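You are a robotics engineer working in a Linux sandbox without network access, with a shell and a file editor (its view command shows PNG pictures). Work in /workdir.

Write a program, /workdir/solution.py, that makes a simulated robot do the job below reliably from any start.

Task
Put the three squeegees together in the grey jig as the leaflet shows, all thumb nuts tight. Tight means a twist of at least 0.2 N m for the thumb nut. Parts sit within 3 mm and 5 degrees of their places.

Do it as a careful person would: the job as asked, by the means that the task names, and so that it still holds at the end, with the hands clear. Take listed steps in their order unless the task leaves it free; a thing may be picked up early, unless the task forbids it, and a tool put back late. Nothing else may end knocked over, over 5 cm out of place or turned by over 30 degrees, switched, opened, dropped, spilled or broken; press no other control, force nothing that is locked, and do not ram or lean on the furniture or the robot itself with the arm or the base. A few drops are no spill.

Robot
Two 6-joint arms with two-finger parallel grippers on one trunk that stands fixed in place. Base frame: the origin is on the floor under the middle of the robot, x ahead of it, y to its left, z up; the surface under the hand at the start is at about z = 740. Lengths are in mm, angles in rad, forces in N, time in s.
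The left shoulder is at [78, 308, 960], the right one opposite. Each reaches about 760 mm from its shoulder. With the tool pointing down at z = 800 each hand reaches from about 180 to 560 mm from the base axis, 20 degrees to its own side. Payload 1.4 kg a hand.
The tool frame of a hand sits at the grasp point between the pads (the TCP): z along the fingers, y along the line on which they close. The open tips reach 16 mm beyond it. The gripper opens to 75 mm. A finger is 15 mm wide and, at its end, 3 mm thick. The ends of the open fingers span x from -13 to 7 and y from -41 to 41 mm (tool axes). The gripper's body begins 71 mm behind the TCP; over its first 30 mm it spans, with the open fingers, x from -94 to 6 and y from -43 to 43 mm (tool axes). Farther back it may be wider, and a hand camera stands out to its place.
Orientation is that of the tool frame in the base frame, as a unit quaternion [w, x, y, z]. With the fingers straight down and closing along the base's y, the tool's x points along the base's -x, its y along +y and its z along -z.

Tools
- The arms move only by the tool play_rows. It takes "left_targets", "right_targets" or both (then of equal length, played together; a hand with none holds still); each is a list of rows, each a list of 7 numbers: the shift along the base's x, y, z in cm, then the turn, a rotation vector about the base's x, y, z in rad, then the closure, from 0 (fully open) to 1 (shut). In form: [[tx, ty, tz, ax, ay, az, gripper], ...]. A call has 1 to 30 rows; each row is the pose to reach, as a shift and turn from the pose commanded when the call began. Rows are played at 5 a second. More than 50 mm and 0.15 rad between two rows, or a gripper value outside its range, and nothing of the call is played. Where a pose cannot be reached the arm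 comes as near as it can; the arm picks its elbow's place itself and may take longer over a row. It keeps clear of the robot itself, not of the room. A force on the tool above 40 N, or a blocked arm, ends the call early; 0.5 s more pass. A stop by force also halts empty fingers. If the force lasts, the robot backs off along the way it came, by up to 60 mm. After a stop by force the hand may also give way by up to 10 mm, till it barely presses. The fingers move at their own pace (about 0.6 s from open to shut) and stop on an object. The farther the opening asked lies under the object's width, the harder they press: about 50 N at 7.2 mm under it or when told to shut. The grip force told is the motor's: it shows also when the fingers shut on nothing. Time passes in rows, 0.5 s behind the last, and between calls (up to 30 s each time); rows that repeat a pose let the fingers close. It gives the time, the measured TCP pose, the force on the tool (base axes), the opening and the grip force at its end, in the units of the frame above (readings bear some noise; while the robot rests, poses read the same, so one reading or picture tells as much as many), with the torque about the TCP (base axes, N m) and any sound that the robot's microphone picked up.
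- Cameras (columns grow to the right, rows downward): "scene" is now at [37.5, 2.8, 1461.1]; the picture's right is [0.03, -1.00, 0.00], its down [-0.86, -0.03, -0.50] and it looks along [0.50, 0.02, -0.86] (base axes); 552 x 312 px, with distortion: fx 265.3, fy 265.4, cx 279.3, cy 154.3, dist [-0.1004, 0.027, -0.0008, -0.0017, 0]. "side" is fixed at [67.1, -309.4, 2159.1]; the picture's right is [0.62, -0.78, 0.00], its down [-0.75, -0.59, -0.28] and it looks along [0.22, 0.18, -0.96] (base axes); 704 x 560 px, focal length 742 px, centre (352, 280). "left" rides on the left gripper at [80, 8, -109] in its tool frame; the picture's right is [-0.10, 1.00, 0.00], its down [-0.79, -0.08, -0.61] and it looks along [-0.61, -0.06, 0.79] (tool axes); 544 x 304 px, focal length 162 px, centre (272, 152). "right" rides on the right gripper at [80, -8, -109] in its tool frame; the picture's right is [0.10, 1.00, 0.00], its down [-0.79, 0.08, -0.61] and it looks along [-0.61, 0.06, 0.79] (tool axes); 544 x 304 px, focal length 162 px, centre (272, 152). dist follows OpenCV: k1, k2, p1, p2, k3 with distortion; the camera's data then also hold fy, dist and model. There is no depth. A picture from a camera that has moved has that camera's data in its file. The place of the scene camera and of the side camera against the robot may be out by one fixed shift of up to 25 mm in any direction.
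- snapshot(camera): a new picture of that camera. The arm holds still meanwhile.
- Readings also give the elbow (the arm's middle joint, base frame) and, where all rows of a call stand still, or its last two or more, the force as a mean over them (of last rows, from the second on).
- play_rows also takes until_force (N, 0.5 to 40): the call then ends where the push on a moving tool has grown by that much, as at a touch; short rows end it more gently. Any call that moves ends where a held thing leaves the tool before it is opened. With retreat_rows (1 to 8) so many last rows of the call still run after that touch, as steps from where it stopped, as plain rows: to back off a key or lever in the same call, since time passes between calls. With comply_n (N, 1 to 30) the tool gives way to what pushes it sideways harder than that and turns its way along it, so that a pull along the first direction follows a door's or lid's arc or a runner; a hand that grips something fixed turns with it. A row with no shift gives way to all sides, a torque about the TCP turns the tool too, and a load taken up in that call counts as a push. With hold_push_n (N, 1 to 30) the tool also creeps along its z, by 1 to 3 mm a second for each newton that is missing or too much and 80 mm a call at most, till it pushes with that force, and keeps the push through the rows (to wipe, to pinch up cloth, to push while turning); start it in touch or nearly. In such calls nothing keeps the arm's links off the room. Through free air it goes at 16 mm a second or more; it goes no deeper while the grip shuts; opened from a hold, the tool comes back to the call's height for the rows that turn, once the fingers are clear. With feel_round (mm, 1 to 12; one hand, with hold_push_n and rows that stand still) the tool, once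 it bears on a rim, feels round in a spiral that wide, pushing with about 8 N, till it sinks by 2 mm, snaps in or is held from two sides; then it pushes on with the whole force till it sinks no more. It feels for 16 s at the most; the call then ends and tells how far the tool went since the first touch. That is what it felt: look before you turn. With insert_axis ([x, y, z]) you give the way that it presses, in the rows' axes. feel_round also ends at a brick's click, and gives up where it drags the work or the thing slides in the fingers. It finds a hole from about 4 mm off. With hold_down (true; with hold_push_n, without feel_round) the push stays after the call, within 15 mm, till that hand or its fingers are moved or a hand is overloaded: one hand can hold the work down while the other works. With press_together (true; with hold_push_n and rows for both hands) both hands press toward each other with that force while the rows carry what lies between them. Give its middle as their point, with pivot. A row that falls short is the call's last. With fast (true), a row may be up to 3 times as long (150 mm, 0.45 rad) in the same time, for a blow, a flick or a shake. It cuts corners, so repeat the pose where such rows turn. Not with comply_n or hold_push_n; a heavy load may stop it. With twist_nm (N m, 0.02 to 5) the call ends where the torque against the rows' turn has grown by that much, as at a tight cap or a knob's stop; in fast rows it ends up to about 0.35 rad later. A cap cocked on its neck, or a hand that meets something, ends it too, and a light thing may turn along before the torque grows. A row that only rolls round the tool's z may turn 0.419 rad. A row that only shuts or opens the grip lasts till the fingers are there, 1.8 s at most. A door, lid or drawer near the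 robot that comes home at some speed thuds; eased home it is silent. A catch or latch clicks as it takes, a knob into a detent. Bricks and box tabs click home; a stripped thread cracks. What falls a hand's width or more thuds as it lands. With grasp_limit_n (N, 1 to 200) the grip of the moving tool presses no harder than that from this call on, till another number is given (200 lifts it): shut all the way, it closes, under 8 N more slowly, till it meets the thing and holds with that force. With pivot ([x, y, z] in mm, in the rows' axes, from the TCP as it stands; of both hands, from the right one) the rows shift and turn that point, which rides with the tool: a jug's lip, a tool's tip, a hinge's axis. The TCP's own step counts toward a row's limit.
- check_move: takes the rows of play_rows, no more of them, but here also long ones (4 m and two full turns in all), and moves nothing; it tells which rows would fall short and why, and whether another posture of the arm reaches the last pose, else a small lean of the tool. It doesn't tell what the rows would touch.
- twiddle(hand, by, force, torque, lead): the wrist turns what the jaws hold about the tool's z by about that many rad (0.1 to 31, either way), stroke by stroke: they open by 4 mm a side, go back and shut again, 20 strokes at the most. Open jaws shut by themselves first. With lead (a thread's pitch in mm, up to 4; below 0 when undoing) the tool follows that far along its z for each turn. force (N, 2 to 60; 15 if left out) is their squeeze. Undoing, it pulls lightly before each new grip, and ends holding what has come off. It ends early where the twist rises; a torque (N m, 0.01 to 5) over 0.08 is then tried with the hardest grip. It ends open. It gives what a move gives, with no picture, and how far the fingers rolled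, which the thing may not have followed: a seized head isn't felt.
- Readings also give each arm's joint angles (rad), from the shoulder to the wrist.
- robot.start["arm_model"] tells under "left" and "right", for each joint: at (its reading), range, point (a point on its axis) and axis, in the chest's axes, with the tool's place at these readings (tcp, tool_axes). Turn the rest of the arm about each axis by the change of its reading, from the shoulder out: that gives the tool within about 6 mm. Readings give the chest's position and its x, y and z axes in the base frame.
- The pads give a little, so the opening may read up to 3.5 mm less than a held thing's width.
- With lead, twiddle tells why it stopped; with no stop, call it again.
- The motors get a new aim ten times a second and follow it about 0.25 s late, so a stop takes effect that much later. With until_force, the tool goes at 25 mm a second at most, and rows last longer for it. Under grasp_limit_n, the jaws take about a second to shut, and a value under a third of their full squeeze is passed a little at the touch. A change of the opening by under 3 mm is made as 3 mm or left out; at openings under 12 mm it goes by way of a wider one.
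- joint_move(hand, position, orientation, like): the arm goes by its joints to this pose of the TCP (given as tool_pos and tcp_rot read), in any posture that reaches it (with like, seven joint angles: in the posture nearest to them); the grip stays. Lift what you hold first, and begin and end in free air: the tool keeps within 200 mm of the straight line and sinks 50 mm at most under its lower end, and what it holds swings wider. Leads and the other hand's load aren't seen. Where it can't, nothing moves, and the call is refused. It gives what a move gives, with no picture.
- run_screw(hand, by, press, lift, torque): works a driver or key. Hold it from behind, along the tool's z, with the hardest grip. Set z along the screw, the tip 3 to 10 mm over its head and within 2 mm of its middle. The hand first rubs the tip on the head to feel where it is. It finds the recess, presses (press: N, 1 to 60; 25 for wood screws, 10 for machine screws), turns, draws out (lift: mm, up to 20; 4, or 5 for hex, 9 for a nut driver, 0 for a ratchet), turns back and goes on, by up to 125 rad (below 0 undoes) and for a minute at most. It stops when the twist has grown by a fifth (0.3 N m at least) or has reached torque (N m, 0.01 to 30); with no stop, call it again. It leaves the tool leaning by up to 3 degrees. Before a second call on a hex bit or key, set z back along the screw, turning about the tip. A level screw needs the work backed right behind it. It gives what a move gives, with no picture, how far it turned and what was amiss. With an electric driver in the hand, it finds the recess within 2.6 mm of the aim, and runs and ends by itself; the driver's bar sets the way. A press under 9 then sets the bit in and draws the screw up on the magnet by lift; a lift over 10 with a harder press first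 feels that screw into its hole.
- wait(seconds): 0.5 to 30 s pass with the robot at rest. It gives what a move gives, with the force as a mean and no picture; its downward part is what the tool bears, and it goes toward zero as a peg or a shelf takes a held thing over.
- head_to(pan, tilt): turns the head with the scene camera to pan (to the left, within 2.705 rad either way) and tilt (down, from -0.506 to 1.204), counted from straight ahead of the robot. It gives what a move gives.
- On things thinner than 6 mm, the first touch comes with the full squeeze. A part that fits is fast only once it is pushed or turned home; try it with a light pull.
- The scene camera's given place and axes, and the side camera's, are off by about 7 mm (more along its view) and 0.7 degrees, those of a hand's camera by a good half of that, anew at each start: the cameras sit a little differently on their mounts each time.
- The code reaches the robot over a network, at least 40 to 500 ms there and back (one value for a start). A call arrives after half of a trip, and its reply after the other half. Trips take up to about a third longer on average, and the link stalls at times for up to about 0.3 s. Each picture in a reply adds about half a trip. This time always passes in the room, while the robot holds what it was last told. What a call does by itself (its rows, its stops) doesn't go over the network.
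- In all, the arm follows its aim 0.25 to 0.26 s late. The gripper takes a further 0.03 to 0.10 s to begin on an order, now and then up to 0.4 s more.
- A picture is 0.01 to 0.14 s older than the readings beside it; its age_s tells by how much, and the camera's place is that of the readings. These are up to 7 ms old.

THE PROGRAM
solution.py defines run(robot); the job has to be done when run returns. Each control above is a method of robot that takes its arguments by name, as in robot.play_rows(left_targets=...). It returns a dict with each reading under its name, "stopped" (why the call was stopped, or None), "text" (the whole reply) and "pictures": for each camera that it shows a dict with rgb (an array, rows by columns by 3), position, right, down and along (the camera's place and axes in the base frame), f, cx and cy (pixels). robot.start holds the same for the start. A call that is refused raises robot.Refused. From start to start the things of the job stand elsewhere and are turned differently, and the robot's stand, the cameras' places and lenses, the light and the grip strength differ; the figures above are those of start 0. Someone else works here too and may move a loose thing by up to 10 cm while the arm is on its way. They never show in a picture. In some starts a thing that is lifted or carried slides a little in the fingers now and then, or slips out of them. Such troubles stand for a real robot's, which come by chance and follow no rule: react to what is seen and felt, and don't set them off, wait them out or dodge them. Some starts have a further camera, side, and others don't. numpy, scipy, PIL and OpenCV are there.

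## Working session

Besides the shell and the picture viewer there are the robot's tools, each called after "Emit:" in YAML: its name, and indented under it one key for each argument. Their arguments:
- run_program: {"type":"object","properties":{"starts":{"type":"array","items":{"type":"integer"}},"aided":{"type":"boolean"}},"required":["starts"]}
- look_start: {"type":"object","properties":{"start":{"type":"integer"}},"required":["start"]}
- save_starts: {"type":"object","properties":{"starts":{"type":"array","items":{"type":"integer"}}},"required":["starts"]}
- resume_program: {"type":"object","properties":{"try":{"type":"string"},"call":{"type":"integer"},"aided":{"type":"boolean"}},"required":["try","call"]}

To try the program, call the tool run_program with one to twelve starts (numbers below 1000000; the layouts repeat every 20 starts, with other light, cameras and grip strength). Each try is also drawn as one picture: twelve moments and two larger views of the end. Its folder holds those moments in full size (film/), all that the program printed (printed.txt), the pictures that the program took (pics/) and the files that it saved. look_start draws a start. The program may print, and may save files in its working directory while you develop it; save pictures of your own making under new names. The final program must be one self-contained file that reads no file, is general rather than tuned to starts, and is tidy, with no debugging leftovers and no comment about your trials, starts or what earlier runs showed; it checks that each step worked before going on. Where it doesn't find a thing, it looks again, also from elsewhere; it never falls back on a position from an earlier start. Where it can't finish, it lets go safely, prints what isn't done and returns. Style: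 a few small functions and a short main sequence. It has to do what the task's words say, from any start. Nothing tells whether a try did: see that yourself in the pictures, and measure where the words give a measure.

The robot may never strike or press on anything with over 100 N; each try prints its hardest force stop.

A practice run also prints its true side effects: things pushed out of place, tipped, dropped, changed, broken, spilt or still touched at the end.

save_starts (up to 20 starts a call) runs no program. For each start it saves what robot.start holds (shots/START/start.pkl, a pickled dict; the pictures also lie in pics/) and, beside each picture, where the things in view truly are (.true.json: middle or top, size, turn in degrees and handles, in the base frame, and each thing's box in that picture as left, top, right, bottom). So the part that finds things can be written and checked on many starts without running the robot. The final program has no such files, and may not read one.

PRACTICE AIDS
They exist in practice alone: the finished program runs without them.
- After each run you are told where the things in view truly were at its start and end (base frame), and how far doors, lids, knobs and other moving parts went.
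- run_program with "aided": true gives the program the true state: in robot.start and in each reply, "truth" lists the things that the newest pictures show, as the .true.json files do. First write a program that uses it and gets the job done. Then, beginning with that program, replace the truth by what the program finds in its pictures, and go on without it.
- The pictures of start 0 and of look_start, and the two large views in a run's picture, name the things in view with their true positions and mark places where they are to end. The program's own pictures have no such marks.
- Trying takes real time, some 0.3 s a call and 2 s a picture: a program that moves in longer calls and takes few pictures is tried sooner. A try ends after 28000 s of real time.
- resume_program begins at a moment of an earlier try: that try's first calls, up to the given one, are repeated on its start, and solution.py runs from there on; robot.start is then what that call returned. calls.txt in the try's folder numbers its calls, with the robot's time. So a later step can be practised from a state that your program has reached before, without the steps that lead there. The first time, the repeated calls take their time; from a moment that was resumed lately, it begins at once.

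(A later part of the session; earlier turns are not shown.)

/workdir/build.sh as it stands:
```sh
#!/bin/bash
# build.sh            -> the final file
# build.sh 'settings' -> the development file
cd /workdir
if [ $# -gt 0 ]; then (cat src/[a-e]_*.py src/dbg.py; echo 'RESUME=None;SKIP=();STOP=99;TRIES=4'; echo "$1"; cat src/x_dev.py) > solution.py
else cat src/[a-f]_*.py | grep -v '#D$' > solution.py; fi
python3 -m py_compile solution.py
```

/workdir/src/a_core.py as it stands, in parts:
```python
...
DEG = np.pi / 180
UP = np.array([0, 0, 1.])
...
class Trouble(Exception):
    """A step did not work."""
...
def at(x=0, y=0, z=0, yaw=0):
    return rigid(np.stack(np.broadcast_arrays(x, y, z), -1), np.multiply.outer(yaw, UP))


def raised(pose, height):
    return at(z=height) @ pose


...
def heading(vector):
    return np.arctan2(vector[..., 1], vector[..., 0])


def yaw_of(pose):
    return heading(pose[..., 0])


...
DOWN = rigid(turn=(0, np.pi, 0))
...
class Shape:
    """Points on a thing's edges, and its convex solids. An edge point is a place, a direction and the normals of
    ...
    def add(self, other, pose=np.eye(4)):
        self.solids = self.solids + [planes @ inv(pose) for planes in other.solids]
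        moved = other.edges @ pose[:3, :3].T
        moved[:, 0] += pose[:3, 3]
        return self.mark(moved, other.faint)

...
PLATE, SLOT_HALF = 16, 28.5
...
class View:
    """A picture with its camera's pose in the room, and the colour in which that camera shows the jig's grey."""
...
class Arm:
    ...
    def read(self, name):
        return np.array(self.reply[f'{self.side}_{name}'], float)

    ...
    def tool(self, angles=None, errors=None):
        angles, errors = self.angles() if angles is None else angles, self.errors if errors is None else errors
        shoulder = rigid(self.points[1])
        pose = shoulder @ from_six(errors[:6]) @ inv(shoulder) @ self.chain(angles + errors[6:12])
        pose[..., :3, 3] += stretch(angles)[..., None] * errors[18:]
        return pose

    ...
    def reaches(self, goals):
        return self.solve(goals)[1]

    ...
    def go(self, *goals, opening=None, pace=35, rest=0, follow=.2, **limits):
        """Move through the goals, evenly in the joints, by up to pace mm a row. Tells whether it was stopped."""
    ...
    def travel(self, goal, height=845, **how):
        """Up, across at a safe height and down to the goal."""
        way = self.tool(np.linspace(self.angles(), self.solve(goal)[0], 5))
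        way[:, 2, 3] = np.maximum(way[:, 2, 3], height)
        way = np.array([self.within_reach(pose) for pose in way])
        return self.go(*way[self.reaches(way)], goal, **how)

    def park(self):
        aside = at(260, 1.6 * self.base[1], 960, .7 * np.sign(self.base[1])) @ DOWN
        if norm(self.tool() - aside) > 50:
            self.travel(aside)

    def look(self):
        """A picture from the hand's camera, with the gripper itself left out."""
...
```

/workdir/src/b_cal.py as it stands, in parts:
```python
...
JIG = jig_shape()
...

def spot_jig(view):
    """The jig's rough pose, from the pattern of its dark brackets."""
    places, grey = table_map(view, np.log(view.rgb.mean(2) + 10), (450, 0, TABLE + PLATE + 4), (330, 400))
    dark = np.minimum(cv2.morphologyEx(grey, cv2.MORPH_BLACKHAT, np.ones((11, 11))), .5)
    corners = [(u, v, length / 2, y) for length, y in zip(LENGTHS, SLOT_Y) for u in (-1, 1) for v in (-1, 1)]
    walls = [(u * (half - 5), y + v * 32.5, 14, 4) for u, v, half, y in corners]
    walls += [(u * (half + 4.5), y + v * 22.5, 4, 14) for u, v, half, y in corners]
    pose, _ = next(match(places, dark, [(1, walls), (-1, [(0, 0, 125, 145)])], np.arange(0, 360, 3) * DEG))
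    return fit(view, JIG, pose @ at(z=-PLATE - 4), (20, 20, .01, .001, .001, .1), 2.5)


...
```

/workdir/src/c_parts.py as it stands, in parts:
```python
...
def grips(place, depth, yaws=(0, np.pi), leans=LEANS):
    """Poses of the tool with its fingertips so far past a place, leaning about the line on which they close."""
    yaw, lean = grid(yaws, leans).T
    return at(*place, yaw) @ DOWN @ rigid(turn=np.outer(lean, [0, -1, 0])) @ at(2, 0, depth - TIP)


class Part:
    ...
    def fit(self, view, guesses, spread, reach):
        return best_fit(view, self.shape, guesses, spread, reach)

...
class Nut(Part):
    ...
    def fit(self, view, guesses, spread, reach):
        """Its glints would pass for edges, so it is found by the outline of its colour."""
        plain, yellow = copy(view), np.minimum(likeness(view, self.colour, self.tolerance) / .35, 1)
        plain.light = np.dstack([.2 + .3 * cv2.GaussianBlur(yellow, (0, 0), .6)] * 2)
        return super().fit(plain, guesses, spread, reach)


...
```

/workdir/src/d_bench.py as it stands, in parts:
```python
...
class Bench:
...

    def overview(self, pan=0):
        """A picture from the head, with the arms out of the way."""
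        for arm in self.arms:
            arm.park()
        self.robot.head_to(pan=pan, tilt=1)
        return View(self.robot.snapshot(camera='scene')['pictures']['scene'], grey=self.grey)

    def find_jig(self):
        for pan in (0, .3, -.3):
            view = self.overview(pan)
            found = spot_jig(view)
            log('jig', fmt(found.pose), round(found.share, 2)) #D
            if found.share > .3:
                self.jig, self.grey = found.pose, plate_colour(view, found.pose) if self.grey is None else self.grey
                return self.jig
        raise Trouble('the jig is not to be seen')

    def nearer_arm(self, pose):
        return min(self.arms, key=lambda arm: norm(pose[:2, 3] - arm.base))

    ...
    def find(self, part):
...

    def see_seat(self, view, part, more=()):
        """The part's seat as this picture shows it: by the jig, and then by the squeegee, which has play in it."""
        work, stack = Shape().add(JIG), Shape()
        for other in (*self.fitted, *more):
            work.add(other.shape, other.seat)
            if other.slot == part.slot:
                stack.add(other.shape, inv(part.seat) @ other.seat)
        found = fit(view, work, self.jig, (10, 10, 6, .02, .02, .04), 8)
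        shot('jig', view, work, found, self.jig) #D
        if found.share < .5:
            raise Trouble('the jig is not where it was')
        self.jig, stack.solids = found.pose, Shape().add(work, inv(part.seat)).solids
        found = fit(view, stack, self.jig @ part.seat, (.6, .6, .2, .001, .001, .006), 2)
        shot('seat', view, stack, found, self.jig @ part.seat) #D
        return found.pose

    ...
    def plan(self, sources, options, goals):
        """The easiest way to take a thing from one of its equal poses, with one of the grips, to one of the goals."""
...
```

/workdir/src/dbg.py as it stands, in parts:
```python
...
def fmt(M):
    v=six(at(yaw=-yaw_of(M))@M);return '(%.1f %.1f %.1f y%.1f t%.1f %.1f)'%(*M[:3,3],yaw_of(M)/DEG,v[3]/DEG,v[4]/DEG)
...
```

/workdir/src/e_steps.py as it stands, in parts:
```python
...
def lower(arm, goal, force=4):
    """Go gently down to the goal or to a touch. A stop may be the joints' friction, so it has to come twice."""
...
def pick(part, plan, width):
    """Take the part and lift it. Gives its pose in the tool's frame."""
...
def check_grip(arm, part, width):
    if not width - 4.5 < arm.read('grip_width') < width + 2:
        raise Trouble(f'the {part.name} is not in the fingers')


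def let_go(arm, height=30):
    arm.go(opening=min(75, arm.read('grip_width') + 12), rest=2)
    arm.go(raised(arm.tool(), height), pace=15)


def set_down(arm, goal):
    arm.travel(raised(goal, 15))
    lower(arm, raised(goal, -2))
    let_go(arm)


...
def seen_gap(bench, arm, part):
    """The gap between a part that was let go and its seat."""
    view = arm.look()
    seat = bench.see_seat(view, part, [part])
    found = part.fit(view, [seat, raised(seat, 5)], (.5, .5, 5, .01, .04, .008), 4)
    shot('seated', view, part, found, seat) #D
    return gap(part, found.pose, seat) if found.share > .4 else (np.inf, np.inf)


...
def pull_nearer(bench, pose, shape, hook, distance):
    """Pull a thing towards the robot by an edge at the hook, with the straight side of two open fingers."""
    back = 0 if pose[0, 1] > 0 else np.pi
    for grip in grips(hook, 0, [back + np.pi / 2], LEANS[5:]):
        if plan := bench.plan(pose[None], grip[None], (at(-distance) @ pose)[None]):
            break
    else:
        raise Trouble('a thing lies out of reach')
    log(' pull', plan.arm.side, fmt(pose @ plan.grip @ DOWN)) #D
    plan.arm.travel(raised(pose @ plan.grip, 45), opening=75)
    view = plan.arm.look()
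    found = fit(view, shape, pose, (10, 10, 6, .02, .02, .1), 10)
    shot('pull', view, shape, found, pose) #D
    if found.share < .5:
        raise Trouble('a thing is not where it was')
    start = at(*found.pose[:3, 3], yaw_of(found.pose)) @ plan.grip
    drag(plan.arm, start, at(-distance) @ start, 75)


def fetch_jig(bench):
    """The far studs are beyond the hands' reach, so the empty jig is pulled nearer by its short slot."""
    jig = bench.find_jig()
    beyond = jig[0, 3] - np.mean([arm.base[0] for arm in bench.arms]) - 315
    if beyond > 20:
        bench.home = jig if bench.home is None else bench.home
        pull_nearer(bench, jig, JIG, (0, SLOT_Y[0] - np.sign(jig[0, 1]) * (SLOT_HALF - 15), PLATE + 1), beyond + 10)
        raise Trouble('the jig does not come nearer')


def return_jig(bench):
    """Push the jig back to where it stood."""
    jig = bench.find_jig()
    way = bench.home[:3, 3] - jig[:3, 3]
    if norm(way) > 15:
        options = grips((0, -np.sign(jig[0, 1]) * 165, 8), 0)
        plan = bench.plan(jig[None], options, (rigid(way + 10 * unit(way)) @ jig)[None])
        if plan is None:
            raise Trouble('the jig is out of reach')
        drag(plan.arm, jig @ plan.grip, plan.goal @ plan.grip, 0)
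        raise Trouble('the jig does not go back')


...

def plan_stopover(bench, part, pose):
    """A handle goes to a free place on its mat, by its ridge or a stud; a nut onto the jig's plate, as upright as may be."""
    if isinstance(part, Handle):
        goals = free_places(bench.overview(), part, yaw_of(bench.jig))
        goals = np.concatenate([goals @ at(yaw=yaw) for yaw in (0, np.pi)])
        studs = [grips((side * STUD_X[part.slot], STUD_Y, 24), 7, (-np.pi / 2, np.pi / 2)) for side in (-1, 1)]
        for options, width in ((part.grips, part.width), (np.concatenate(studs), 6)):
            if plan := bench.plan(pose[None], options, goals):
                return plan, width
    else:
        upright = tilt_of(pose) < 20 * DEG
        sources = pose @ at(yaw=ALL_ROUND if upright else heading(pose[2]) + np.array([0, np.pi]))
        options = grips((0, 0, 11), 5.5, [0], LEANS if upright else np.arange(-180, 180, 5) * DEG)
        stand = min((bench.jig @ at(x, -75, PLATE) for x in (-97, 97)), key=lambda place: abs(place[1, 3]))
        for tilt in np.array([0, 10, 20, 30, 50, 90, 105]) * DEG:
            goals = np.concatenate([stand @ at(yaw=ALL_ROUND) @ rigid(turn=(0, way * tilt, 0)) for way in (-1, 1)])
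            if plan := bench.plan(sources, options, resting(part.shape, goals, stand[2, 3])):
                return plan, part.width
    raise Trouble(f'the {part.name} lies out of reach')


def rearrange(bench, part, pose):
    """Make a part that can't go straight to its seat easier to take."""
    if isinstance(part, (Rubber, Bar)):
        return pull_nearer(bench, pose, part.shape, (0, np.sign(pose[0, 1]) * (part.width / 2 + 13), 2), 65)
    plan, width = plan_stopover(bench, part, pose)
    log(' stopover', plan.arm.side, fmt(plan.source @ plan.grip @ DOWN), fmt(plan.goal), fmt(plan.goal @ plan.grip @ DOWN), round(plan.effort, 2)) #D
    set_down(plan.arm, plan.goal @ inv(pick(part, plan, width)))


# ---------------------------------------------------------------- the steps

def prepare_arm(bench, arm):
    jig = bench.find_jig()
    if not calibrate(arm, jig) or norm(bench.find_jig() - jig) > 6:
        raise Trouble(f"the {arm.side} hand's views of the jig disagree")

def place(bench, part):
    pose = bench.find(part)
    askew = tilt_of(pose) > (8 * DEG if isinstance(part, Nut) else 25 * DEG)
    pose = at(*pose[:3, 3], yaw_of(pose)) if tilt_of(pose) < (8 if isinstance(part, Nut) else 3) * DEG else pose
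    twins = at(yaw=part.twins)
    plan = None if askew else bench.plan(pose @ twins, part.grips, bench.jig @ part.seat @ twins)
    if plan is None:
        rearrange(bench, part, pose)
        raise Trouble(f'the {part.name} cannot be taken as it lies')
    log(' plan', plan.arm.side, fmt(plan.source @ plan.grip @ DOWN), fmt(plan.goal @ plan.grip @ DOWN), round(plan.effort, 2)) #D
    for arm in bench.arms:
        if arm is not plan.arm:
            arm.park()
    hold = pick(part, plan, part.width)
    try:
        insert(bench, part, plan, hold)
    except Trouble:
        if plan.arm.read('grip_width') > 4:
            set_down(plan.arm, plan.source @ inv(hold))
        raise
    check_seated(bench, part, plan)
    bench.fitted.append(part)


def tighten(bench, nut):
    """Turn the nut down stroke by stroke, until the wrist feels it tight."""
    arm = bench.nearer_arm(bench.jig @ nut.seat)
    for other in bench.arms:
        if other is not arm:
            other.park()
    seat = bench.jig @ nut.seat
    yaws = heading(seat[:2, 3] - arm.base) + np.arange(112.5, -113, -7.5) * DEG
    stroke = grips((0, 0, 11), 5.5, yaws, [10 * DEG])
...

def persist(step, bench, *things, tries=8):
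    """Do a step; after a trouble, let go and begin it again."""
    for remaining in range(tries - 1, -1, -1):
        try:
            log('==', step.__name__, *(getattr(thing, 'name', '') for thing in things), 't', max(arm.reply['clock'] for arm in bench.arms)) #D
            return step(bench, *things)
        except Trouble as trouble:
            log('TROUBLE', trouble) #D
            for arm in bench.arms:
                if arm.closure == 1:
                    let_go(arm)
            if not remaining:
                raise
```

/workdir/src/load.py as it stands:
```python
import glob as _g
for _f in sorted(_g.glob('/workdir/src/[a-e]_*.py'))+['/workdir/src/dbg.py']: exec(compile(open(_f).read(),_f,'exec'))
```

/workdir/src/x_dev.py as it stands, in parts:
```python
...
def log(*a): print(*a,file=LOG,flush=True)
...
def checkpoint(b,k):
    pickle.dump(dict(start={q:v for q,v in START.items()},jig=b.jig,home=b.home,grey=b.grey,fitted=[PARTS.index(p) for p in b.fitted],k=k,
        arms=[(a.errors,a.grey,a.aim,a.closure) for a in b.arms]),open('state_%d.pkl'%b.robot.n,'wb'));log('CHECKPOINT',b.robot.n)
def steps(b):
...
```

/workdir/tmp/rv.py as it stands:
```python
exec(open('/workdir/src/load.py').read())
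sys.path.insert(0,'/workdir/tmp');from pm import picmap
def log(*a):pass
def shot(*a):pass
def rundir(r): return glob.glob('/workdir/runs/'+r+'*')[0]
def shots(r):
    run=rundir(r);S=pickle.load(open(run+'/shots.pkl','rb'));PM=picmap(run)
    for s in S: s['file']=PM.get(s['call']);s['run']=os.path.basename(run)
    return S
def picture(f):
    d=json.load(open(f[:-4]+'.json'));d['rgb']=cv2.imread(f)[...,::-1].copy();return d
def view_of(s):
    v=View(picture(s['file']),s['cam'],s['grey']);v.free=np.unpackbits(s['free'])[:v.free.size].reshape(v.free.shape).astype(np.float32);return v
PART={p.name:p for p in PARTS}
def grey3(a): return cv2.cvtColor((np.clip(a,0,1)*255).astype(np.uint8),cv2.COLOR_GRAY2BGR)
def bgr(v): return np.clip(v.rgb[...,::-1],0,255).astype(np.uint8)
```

View /workdir/tmp/m.png

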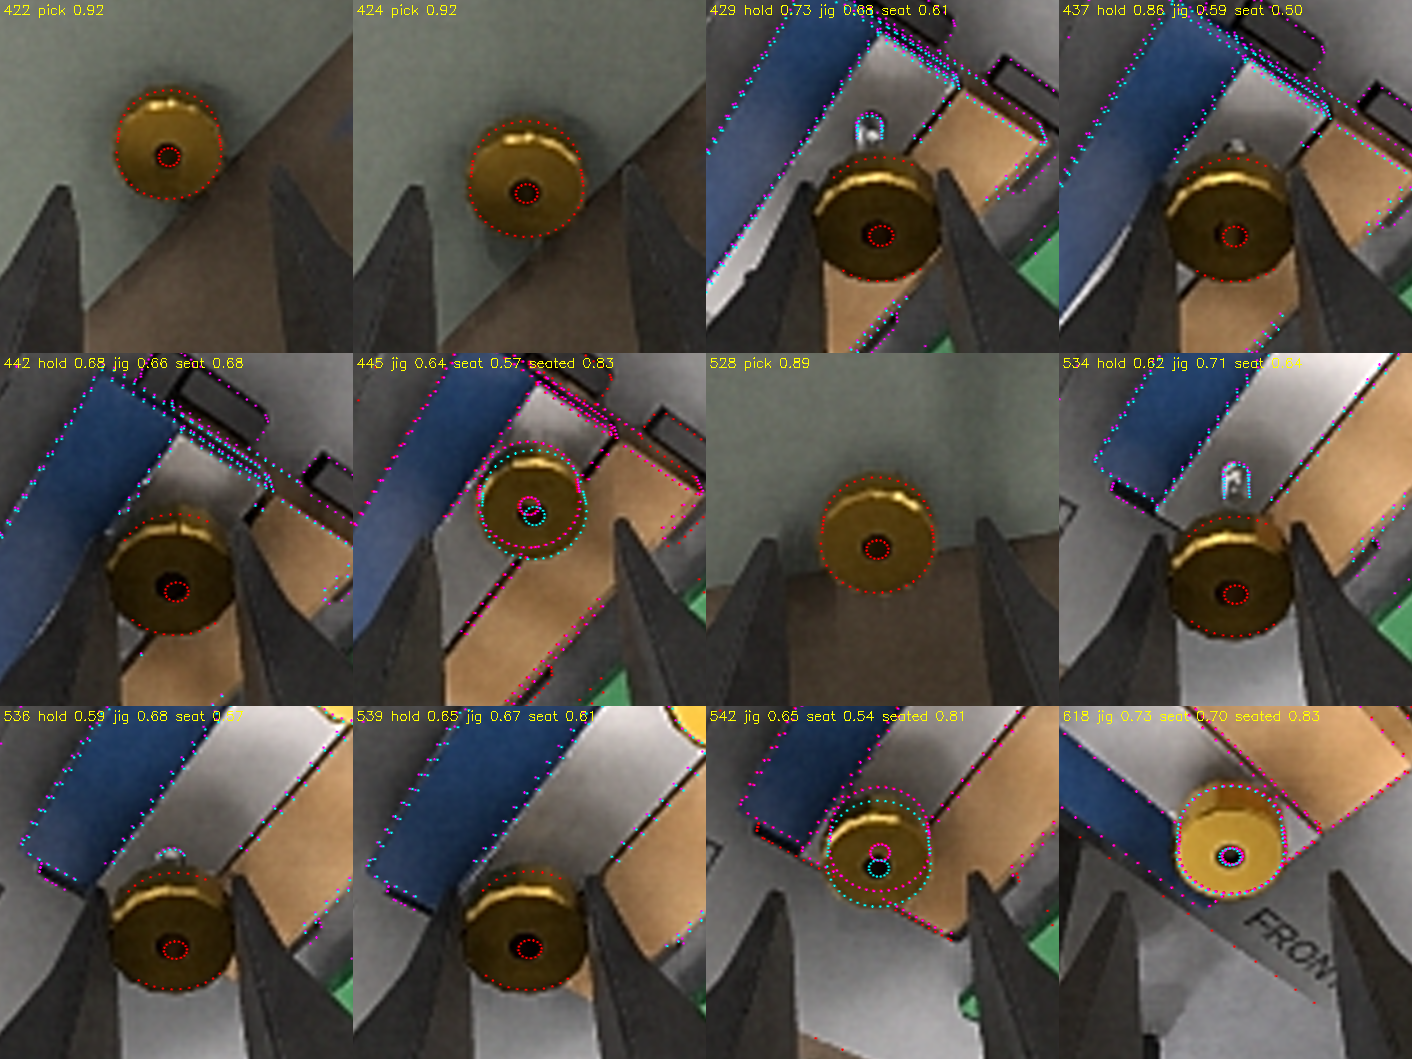

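```bash
cd /workdir; cat > tmp/t_jig2.py <<'EOF'
exec(open('/workdir/tmp/rv.py').read())
for f in sorted(glob.glob('/workdir/runs/02[78]_start1/pics/*_scene.png')):
    v=View(picture(f));t0=time.time();r=spot_jig(v);print(f[-30:],fmt(r.pose),round(r.share,2),round(time.time()-t0,1))
EOF
python3 tmp/t_jig2.py
```

```text
/027_start1/pics/246_scene.png (372.8 60.7 740.0 y-88.6 t0.0 0.0) 0.65 1.1
/027_start1/pics/281_scene.png (372.7 60.9 740.0 y-88.7 t0.0 0.0) 0.6 1.0
/027_start1/pics/313_scene.png (372.1 60.8 740.0 y-88.7 t0.0 0.0) 0.54 1.0
/027_start1/pics/337_scene.png (372.1 60.8 740.0 y-88.7 t0.0 0.0) 0.53 0.9
/027_start1/pics/375_scene.png (370.6 60.5 740.0 y-88.8 t-0.0 0.0) 0.5 1.0
/027_start1/pics/402_scene.png (370.2 60.4 740.0 y-88.8 t-0.0 0.0) 0.48 0.9
/027_start1/pics/433_scene.png (370.1 60.3 740.0 y-88.7 t-0.0 0.0) 0.47 1.1
/028_start1/pics/438_scene.png (370.1 60.3 740.0 y-88.7 t-0.0 0.0) 0.48 1.1
/028_start1/pics/469_scene.png (370.0 60.3 740.0 y-88.8 t-0.0 0.0) 0.48 1.0
/028_start1/pics/576_scene.png (370.0 60.0 740.0 y-88.7 t-0.0 0.0) 0.49 1.0
```

```bash
cd /workdir; python3 - <<'EOF'
def sub(f,a,b):
    s=open(f).read();assert a in s,(f,a[:60]);open(f,'w').write(s.replace(a,b,1))
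sub('src/b_cal.py','def spot_jig(view):\n    """The jig\'s rough pose, from the pattern of its dark brackets."""','def spot_jig(view, shape):\n    """The jig\'s rough pose, from the pattern of its dark brackets."""')
sub('src/b_cal.py','return fit(view, JIG, pose @ at(z=-PLATE - 4)','return fit(view, shape, pose @ at(z=-PLATE - 4)')
f='src/d_bench.py'
sub(f,"""    def overview(self, pan=0):""",'''    def work(self, *more):
        """The shape of the jig with the parts in it."""
        shape = Shape().add(JIG)
        for part in (*self.fitted, *more):
            shape.add(part.shape, part.seat)
        return shape

    def use(self, arm):
        """The arm, with the other one out of its way."""
        self.arms[arm is self.arms[0]].park()
        return arm

    def overview(self, pan=0):''')
sub(f,"found = spot_jig(view)","found = spot_jig(view, self.work())")
s=open(f).read()
i=s.index('    def see_seat(');j=s.index('        found = fit(view, work, self.jig')
s=s[:i]+'''    def see_seat(self, view, part, *more):
        """The part's seat as this picture shows it: by the jig, and then by the squeegee, which has play in it."""
        work, stack = self.work(*more), Shape()
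        for other in (*self.fitted, *more):
            if other.slot == part.slot:
                stack.add(other.shape, inv(part.seat) @ other.seat)
'''+s[j:]
open(f,'w').write(s)
sub(f,"if found.share < .5:\n            raise Trouble('the jig is not","if found.share < .4:\n            raise Trouble('the jig is not")
f='src/e_steps.py'
sub(f,"bench.see_seat(view, part, [part])","bench.see_seat(view, part, part)")
sub(f,"""    if found.share < .5:
        raise Trouble(f'the {part.name} does not show""","""    if found.share < .4:
        raise Trouble(f'the {part.name} does not show""")
sub(f,"if beyond > 20:","if beyond > 15:")
sub(f,"if norm(way) > 15:","if norm(way) > 25:")
sub(f,'''    jig = bench.find_jig()
    way = bench.home[:3, 3] - jig[:3, 3]
''','''    jig = bench.find_jig()
    way = np.zeros(3) if bench.home is None else bench.home[:3, 3] - jig[:3, 3]
''')
sub(f,"""    for arm in bench.arms:
        if arm is not plan.arm:
            arm.park()
    hold = pick""","""    bench.use(plan.arm)
    hold = pick""")
sub(f,"""    set_down(plan.arm, plan.goal @ inv(pick(part, plan, width)))""","""    set_down(bench.use(plan.arm), plan.goal @ inv(pick(part, plan, width)))""")
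sub(f,"    plan.arm.travel(raised(pose @ plan.grip, 45), opening=75)","    bench.use(plan.arm).travel(raised(pose @ plan.grip, 45), opening=75)")
sub(f,"""    pose = bench.find(part)
""","""    bench.find_jig()
    pose = bench.find(part)
""")
s=open(f).read()
i=s.index('def tighten(');j=s.index('def persist(')
s=s[:i]+'''def line_up(bench, arm, nut):
    """Bring the open fingers round the nut. Gives the tool's poses along a stroke, which keep the wrist over it."""
    place = (bench.jig @ nut.seat)[:3, 3]
    stroke = grips((0, 0, 12), 5.5, heading(place[:2] - arm.base) + np.arange(112.5, -113, -7.5) * DEG, [10 * DEG])
    stroke = stroke[arm.reaches(at(*place) @ stroke)]
    if len(stroke) < 15:
        raise Trouble(f'the {nut.name} is out of reach')
    middle = stroke[len(stroke) // 2]
    arm.travel(at(*place + 28 * UP) @ middle, opening=40)
    for _ in range(2):
        place = bench.see_seat(arm.look(), nut)[:3, 3]
        arm.go(at(*place + 22 * UP) @ middle)
    lower(arm, at(*place) @ middle)
    return raised(at(*place) @ stroke, np.linspace(0, -1, len(stroke)))


def regrip(arm, nut, stroke):
    """Take the nut anew at the stroke's start. Gives the twist that is read while the wrist turns nothing."""
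    arm.go(opening=40, rest=2)
    reached = norm(stroke[:, :3, 0] - arm.tool()[:3, 0], axis=1).argmin()
    arm.go(*stroke[reached::-1], stroke[1])
    idle = arm.read('wrist_torque')[2]
    arm.go(opening=0, rest=2)
    check_grip(arm, nut, nut.width)
    return idle


def turn_tight(arm, nut, stroke):
    """One stroke. Where the nut resists it is turned on in steps, as the hand springs back from a stop."""
    idle = regrip(arm, nut, stroke)
    stopped = arm.go(*stroke[2:], twist_nm=.25)
    log('  stroke', len(stroke), norm(stroke[:, :3, 0] - arm.tool()[:3, 0], axis=1).argmin(), round(idle, 2), arm.read('wrist_torque')[2], arm.read('contact_force'), stopped) #D
    if stopped or arm.read('wrist_torque')[2] - idle > .2:
        idle = regrip(arm, nut, stroke)
        for pose in stroke[2:14]:
            arm.go(pose, rest=2, follow=0)
            log('   step', round(idle, 2), arm.read('wrist_torque')[2], round(yaw_of(inv(pose @ DOWN) @ arm.tool() @ DOWN) / DEG, 1), arm.read('contact_force')) #D
            if arm.read('wrist_torque')[2] - idle > TIGHT:
                for q in stroke[norm(stroke - pose, axis=(1, 2)).argmin() + 1:][:EXTRA]: #D
                    arm.go(q, rest=2, follow=0); log('   more', arm.read('wrist_torque')[2], round(yaw_of(inv(q @ DOWN) @ arm.tool() @ DOWN) / DEG, 1), arm.read('contact_force')) #D
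                return True
    return False


def tighten(bench, nut):
    arm = bench.use(bench.nearer_arm(bench.jig @ nut.seat))
    stroke = line_up(bench, arm, nut)
    if not any(turn_tight(arm, nut, stroke) for _ in range(450 // len(stroke))):
        raise Trouble(f'the {nut.name} does not get tight')
    let_go(arm)
    if seen_gap(bench, arm, nut)[1] > 4:
        raise Trouble(f'the {nut.name} does not come down to its bar')


'''+s[j:]
s=s.replace("""# ---------------------------------------------------------------- the steps

""","""# ---------------------------------------------------------------- the steps

TIGHT = .35                                 # N m: well over the 0.2 that is asked, as the wrist's reading is coarse


""")
open(f,'w').write(s)
sub('src/d_bench.py',"for other in (*self.fitted, *more):\n            if other.slot","for other in {*self.fitted, *more}:\n            if other.slot")
sub('src/d_bench.py',"for part in (*self.fitted, *more):","for part in {*self.fitted, *more}:")
sub('build.sh',"TRIES=4","TRIES=4;EXTRA=0")
EOF
cat > tmp/rep.py <<'EOF'
# rep.py run : short report of each start of a run
import sys,glob,re
for d in sorted(glob.glob('/workdir/runs/'+sys.argv[1]+'*')):
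    try: L=open(d+'/log.txt').read().splitlines()
    except Exception: print(d,'no log');continue
    out=[];cur='';ck=''
    for l in L:
        if l.startswith('CHECKPOINT'): ck=l.split()[1]
        if l.startswith('=='): cur=re.sub(r"squeegee's | t [\d.]+$",'',l[3:])
        if l.startswith('TROUBLE') and not any(w in l for w in('cannot be taken','come nearer','go back')): out.append('[%s %s] %s'%(ck,cur,l[8:]))
        if l.startswith(('STOP','TEXT')): out.append('[%s %s] %s'%(ck,cur,l[:110]))
    hops=sum(1 for l in L if l.startswith('  down'))-sum(1 for l in L if 'seated' in l and l.startswith('   ~'))
    print(d.split('/')[-1],'steps',sum(l.startswith('==') for l in L),'stopovers',sum(l.startswith(' stopover') for l in L),'pulls',sum(l.startswith(' pull') for l in L),'hops',sum(1 for a,b in zip(L,L[1:]) if a.startswith('  down') and 'hold' in b),'last:',cur)
    prev=None
    for o in out:
        if o!=prev: print('   ',o)
        prev=o
EOF
./build.sh "TRIES=5;EXTRA=3"
```

```text
(no output)
```

Emit:
run_program:
  starts: [100,102,103,105,107,109]

```text
start 100: the program ran to its end; ended at 2720 s after 1744 calls; force stops 0; side effects: none; picture: runs/029_start100/film.png
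truly, at the start (base frame, mm): squeegee jig middle [500.0, -50.0, 752.0], turned -90.0 degrees; long squeegee handle middle [624.0, 318.0, 766.0], turned -91.0 degrees; orange squeegee rubber middle [636.0, -367.0, 760.0], turned -89.0 degrees; long clamp bar middle [433.0, -370.0, 759.0], turned -89.0 degrees; medium squeegee handle middle [527.0, 240.0, 766.0], turned -88.0 degrees; green squeegee rubber middle [568.0, -368.0, 760.0], turned -89.0 degrees; medium clamp bar middle [383.0, -370.0, 759.0], turned -89.0 degrees; short squeegee handle middle [440.0, 237.0, 766.0], turned -88.0 degrees; blue squeegee rubber middle [500.0, -369.0, 760.0], turned -89.0 degrees; short clamp bar middle [333.0, -371.0, 759.0], turned -89.0 degrees; thumb nut middle [506.0, 383.0, 748.0], turned 176.0 degrees; thumb nut middle [445.0, 371.0, 752.0], turned 81.0 degrees; thumb nut middle [312.0, 343.0, 757.0], turned 95.0 degrees; thumb nut middle [540.0, 131.0, 757.0], turned -157.0 degrees; thumb nut middle [380.0, 276.0, 757.0], turned 171.0 degrees; thumb nut middle [320.0, 298.0, 757.0], turned -5.0 degrees
truly, at the end (base frame, mm): squeegee jig middle [361.0, -44.0, 751.0], turned -92.0 degrees; long squeegee handle middle [461.0, -48.0, 773.0], turned -92.0 degrees; orange squeegee rubber middle [437.0, -47.0, 768.0], turned -92.0 degrees; long clamp bar middle [446.0, -47.0, 774.0], turned 88.0 degrees; medium squeegee handle middle [366.0, -44.0, 772.0], turned -92.0 degrees; green squeegee rubber middle [343.0, -42.0, 767.0], turned -92.0 degrees; medium clamp bar middle [352.0, -44.0, 773.0], turned 88.0 degrees; short squeegee handle middle [271.0, -40.0, 771.0], turned -92.0 degrees; blue squeegee rubber middle [247.0, -39.0, 766.0], turned -92.0 degrees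; short clamp bar middle [256.0, -39.0, 772.0], turned 89.0 degrees; thumb nut middle [448.0, 23.0, 785.0], turned -173.0 degrees; thumb nut middle [443.0, -117.0, 785.0], turned -118.0 degrees; thumb nut middle [257.0, -10.0, 783.0], turned 6.0 degrees; thumb nut middle [349.0, -93.0, 784.0], turned 133.0 degrees; thumb nut middle [353.0, 7.0, 784.0], turned 91.0 degrees; thumb nut middle [254.0, -70.0, 783.0], turned -76.0 degrees
NOT DONE a place is out of the left arm's reach
real 3911 cpu 149

start 102: the program ran to its end; ended at 249 s after 159 calls; force stops 0; side effects: none; picture: runs/029_start102/film.png
truly, at the start (base frame, mm): squeegee jig middle [400.0, 100.0, 752.0], turned -90.0 degrees; long squeegee handle middle [579.0, 451.0, 766.0], turned 95.0 degrees; orange squeegee rubber middle [533.0, -181.0, 760.0], turned -90.0 degrees; long clamp bar middle [330.0, -183.0, 759.0], turned -90.0 degrees; medium squeegee handle middle [463.0, 424.0, 766.0], turned -98.0 degrees; green squeegee rubber middle [465.0, -182.0, 760.0], turned -90.0 degrees; medium clamp bar middle [280.0, -183.0, 759.0], turned -90.0 degrees; short squeegee handle middle [372.0, 432.0, 766.0], turned 97.0 degrees; blue squeegee rubber middle [397.0, -182.0, 760.0], turned -90.0 degrees; short clamp bar middle [230.0, -184.0, 759.0], turned -90.0 degrees; thumb nut middle [473.0, 288.0, 757.0], turned -94.0 degrees; thumb nut middle [232.0, 328.0, 757.0], turned 39.0 degrees; thumb nut middle [375.0, 348.0, 757.0], turned 149.0 degrees; thumb nut middle [363.0, 516.0, 757.0], turned -178.0 degrees; thumb nut middle [203.0, 273.0, 753.0], turned -84.0 degrees; thumb nut middle [301.0, 288.0, 757.0], turned -85.0 degrees
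truly, at the end (base frame, mm): squeegee jig middle [399.0, 100.0, 752.0], turned -90.0 degrees; long squeegee handle middle [579.0, 451.0, 766.0], turned 95.0 degrees; orange squeegee rubber middle [533.0, -181.0, 760.0], turned -90.0 degrees; long clamp bar middle [330.0, -183.0, 759.0], turned -90.0 degrees; medium squeegee handle middle [463.0, 424.0, 766.0], turned -98.0 degrees; green squeegee rubber middle [465.0, -182.0, 760.0], turned -90.0 degrees; medium clamp bar middle [280.0, -183.0, 759.0], turned -90.0 degrees; short squeegee handle middle [372.0, 432.0, 766.0], turned 97.0 degrees; blue squeegee rubber middle [397.0, -182.0, 760.0], turned -90.0 degrees; short clamp bar middle [230.0, -184.0, 759.0], turned -90.0 degrees; thumb nut middle [473.0, 288.0, 757.0], turned -94.0 degrees; thumb nut middle [232.0, 328.0, 757.0], turned 39.0 degrees; thumb nut middle [375.0, 348.0, 757.0], turned 149.0 degrees; thumb nut middle [363.0, 516.0, 757.0], turned -178.0 degrees; thumb nut middle [203.0, 273.0, 753.0], turned -84.0 degrees; thumb nut middle [301.0, 288.0, 757.0], turned -85.0 degrees
NOT DONE the jig does not come nearer
real 194 cpu 17

start 103: the program ran to its end; ended at 946 s after 782 calls; force stops 0; side effects: none; picture: runs/029_start103/film.png
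truly, at the start (base frame, mm): squeegee jig middle [500.0, 100.0, 752.0], turned -90.0 degrees; long squeegee handle middle [662.0, 469.0, 766.0], turned -90.0 degrees; orange squeegee rubber middle [633.0, -184.0, 760.0], turned -91.0 degrees; long clamp bar middle [431.0, -179.0, 759.0], turned -91.0 degrees; medium squeegee handle middle [542.0, 388.0, 766.0], turned -91.0 degrees; green squeegee rubber middle [565.0, -183.0, 760.0], turned -91.0 degrees; medium clamp bar middle [381.0, -178.0, 759.0], turned -91.0 degrees; short squeegee handle middle [455.0, 389.0, 766.0], turned -91.0 degrees; blue squeegee rubber middle [497.0, -181.0, 760.0], turned -91.0 degrees; short clamp bar middle [331.0, -177.0, 759.0], turned -91.0 degrees; thumb nut middle [307.0, 465.0, 753.0], turned -91.0 degrees; thumb nut middle [421.0, 287.0, 757.0], turned -28.0 degrees; thumb nut middle [584.0, 520.0, 752.0], turned -178.0 degrees; thumb nut middle [505.0, 511.0, 757.0], turned -25.0 degrees; thumb nut middle [421.0, 511.0, 757.0], turned 80.0 degrees; thumb nut middle [336.0, 332.0, 757.0], turned -81.0 degrees
truly, at the end (base frame, mm): squeegee jig middle [366.0, 98.0, 751.0], turned -90.0 degrees; long squeegee handle middle [466.0, 98.0, 773.0], turned -90.0 degrees; orange squeegee rubber middle [443.0, 99.0, 768.0], turned -90.0 degrees; long clamp bar middle [442.0, -190.0, 759.0], turned -92.0 degrees; medium squeegee handle middle [371.0, 98.0, 772.0], turned -90.0 degrees; green squeegee rubber middle [348.0, 98.0, 767.0], turned -90.0 degrees; medium clamp bar middle [357.0, 98.0, 773.0], turned -90.0 degrees; short squeegee handle middle [276.0, 98.0, 771.0], turned -90.0 degrees; blue squeegee rubber middle [252.0, 99.0, 766.0], turned -90.0 degrees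; short clamp bar middle [261.0, 98.0, 772.0], turned -89.0 degrees; thumb nut middle [307.0, 465.0, 753.0], turned -91.0 degrees; thumb nut middle [421.0, 287.0, 757.0], turned -28.0 degrees; thumb nut middle [584.0, 520.0, 752.0], turned -178.0 degrees; thumb nut middle [505.0, 511.0, 757.0], turned -25.0 degrees; thumb nut middle [421.0, 511.0, 757.0], turned 80.0 degrees; thumb nut middle [336.0, 332.0, 757.0], turned -81.0 degrees
NOT DONE the jig is not where it was
real 863 cpu 83

start 105: the program ran to its end; ended at 1201 s after 575 calls; force stops 0; side effects: none; picture: runs/029_start105/film.png
truly, at the start (base frame, mm): squeegee jig middle [456.0, 110.0, 752.0], turned 92.0 degrees; long squeegee handle middle [638.0, 404.0, 766.0], turned -89.0 degrees; orange squeegee rubber middle [630.0, -183.0, 760.0], turned -90.0 degrees; long clamp bar middle [427.0, -184.0, 759.0], turned -90.0 degrees; medium squeegee handle middle [551.0, 402.0, 766.0], turned -89.0 degrees; green squeegee rubber middle [562.0, -183.0, 760.0], turned -90.0 degrees; medium clamp bar middle [377.0, -184.0, 759.0], turned -90.0 degrees; short squeegee handle middle [414.0, 418.0, 766.0], turned 89.0 degrees; blue squeegee rubber middle [494.0, -184.0, 760.0], turned -90.0 degrees; short clamp bar middle [327.0, -184.0, 759.0], turned -90.0 degrees; thumb nut middle [486.0, 308.0, 757.0], turned 151.0 degrees; thumb nut middle [567.0, 520.0, 757.0], turned -57.0 degrees; thumb nut middle [349.0, 358.0, 757.0], turned 26.0 degrees; thumb nut middle [342.0, 512.0, 757.0], turned -114.0 degrees; thumb nut middle [328.0, 458.0, 757.0], turned 17.0 degrees; thumb nut middle [444.0, 539.0, 753.0], turned 179.0 degrees
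truly, at the end (base frame, mm): squeegee jig middle [372.0, 113.0, 751.0], turned 92.0 degrees; long squeegee handle middle [238.0, 114.0, 763.0], turned 133.0 degrees; orange squeegee rubber middle [630.0, -183.0, 760.0], turned -90.0 degrees; long clamp bar middle [427.0, -184.0, 759.0], turned -90.0 degrees; medium squeegee handle middle [366.0, 113.0, 772.0], turned 92.0 degrees; green squeegee rubber middle [562.0, -183.0, 760.0], turned -90.0 degrees; medium clamp bar middle [377.0, -184.0, 759.0], turned -90.0 degrees; short squeegee handle middle [461.0, 115.0, 773.0], turned 92.0 degrees; blue squeegee rubber middle [494.0, -184.0, 760.0], turned -90.0 degrees; short clamp bar middle [327.0, -184.0, 759.0], turned -90.0 degrees; thumb nut middle [486.0, 308.0, 757.0], turned 151.0 degrees; thumb nut middle [567.0, 520.0, 757.0], turned -57.0 degrees; thumb nut middle [349.0, 358.0, 757.0], turned 26.0 degrees; thumb nut middle [342.0, 512.0, 757.0], turned -114.0 degrees; thumb nut middle [328.0, 458.0, 757.0], turned 17.0 degrees; thumb nut middle [444.0, 539.0, 753.0], turned 179.0 degrees
NOT DONE the long handle is not to be found
real 893 cpu 102

start 107: the program ran to its end; ended at 2070 s after 1395 calls; force stops 1, the hardest at 40 N; side effects: none; picture: runs/029_start107/film.png
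truly, at the start (base frame, mm): squeegee jig middle [500.0, 0.0, 752.0], turned -90.0 degrees; long squeegee handle middle [631.0, 351.0, 766.0], turned 88.0 degrees; orange squeegee rubber middle [638.0, -290.0, 760.0], turned -86.0 degrees; long clamp bar middle [435.0, -304.0, 759.0], turned -86.0 degrees; medium squeegee handle middle [603.0, 191.0, 766.0], turned -170.0 degrees; green squeegee rubber middle [570.0, -294.0, 760.0], turned -86.0 degrees; medium clamp bar middle [386.0, -308.0, 759.0], turned -86.0 degrees; short squeegee handle middle [461.0, 295.0, 766.0], turned -90.0 degrees; blue squeegee rubber middle [502.0, -299.0, 760.0], turned -86.0 degrees; short clamp bar middle [336.0, -311.0, 759.0], turned -86.0 degrees; thumb nut middle [561.0, 354.0, 757.0], turned 31.0 degrees; thumb nut middle [465.0, 406.0, 757.0], turned -1.0 degrees; thumb nut middle [332.0, 432.0, 749.0], turned 65.0 degrees; thumb nut middle [487.0, 183.0, 757.0], turned 25.0 degrees; thumb nut middle [437.0, 200.0, 757.0], turned 15.0 degrees; thumb nut middle [373.0, 261.0, 757.0], turned 58.0 degrees
truly, at the end (base frame, mm): squeegee jig middle [396.0, 2.0, 751.0], turned -90.0 degrees; long squeegee handle middle [617.0, 311.0, 766.0], turned -56.0 degrees; orange squeegee rubber middle [597.0, 298.0, 761.0], turned -56.0 degrees; long clamp bar middle [604.0, 303.0, 767.0], turned 124.0 degrees; medium squeegee handle middle [401.0, 2.0, 772.0], turned -91.0 degrees; green squeegee rubber middle [377.0, 3.0, 767.0], turned -91.0 degrees; medium clamp bar middle [386.0, 2.0, 773.0], turned 89.0 degrees; short squeegee handle middle [306.0, 3.0, 771.0], turned -91.0 degrees; blue squeegee rubber middle [281.0, 3.0, 766.0], turned -90.0 degrees; short clamp bar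 middle [290.0, 2.0, 772.0], turned 89.0 degrees; thumb nut middle [565.0, 361.0, 784.0], turned 25.0 degrees; thumb nut middle [291.0, 33.0, 783.0], turned -92.0 degrees; thumb nut middle [482.0, 72.0, 764.0], turned 37.0 degrees; thumb nut middle [386.0, 53.0, 784.0], turned -28.0 degrees; thumb nut middle [385.0, -47.0, 784.0], turned -13.0 degrees; thumb nut middle [290.0, -27.0, 783.0], turned -12.0 degrees
NOT DONE the long squeegee's left nut is not where it was
real 2940 cpu 121

start 109: the program ran to its end; ended at 224 s after 159 calls; force stops 0; side effects: none; picture: runs/029_start109/film.png
truly, at the start (base frame, mm): squeegee jig middle [400.0, 0.0, 752.0], turned -90.0 degrees; long squeegee handle middle [548.0, 328.0, 766.0], turned -87.0 degrees; orange squeegee rubber middle [544.0, -301.0, 760.0], turned -90.0 degrees; long clamp bar middle [341.0, -301.0, 759.0], turned -90.0 degrees; medium squeegee handle middle [448.0, 299.0, 766.0], turned -87.0 degrees; green squeegee rubber middle [476.0, -301.0, 760.0], turned -90.0 degrees; medium clamp bar middle [291.0, -301.0, 759.0], turned -90.0 degrees; short squeegee handle middle [361.0, 294.0, 766.0], turned -87.0 degrees; blue squeegee rubber middle [408.0, -301.0, 760.0], turned -90.0 degrees; short clamp bar middle [241.0, -301.0, 759.0], turned -90.0 degrees; thumb nut middle [308.0, 209.0, 757.0], turned -73.0 degrees; thumb nut middle [209.0, 402.0, 751.0], turned -26.0 degrees; thumb nut middle [407.0, 432.0, 750.0], turned 36.0 degrees; thumb nut middle [389.0, 209.0, 757.0], turned -154.0 degrees; thumb nut middle [209.0, 330.0, 753.0], turned -86.0 degrees; thumb nut middle [221.0, 216.0, 752.0], turned -24.0 degrees
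truly, at the end (base frame, mm): squeegee jig middle [393.0, 0.0, 752.0], turned -90.0 degrees; long squeegee handle middle [548.0, 328.0, 766.0], turned -87.0 degrees; orange squeegee rubber middle [544.0, -301.0, 760.0], turned -90.0 degrees; long clamp bar middle [341.0, -301.0, 759.0], turned -90.0 degrees; medium squeegee handle middle [448.0, 299.0, 766.0], turned -87.0 degrees; green squeegee rubber middle [476.0, -301.0, 760.0], turned -90.0 degrees; medium clamp bar middle [291.0, -301.0, 759.0], turned -90.0 degrees; short squeegee handle middle [361.0, 294.0, 766.0], turned -87.0 degrees; blue squeegee rubber middle [408.0, -301.0, 760.0], turned -90.0 degrees; short clamp bar middle [241.0, -301.0, 759.0], turned -90.0 degrees; thumb nut middle [308.0, 209.0, 757.0], turned -73.0 degrees; thumb nut middle [209.0, 402.0, 751.0], turned -26.0 degrees; thumb nut middle [407.0, 432.0, 750.0], turned 36.0 degrees; thumb nut middle [389.0, 209.0, 757.0], turned -154.0 degrees; thumb nut middle [209.0, 330.0, 753.0], turned -86.0 degrees; thumb nut middle [221.0, 216.0, 752.0], turned -24.0 degrees
NOT DONE the jig does not come nearer
real 175 cpu 17
```

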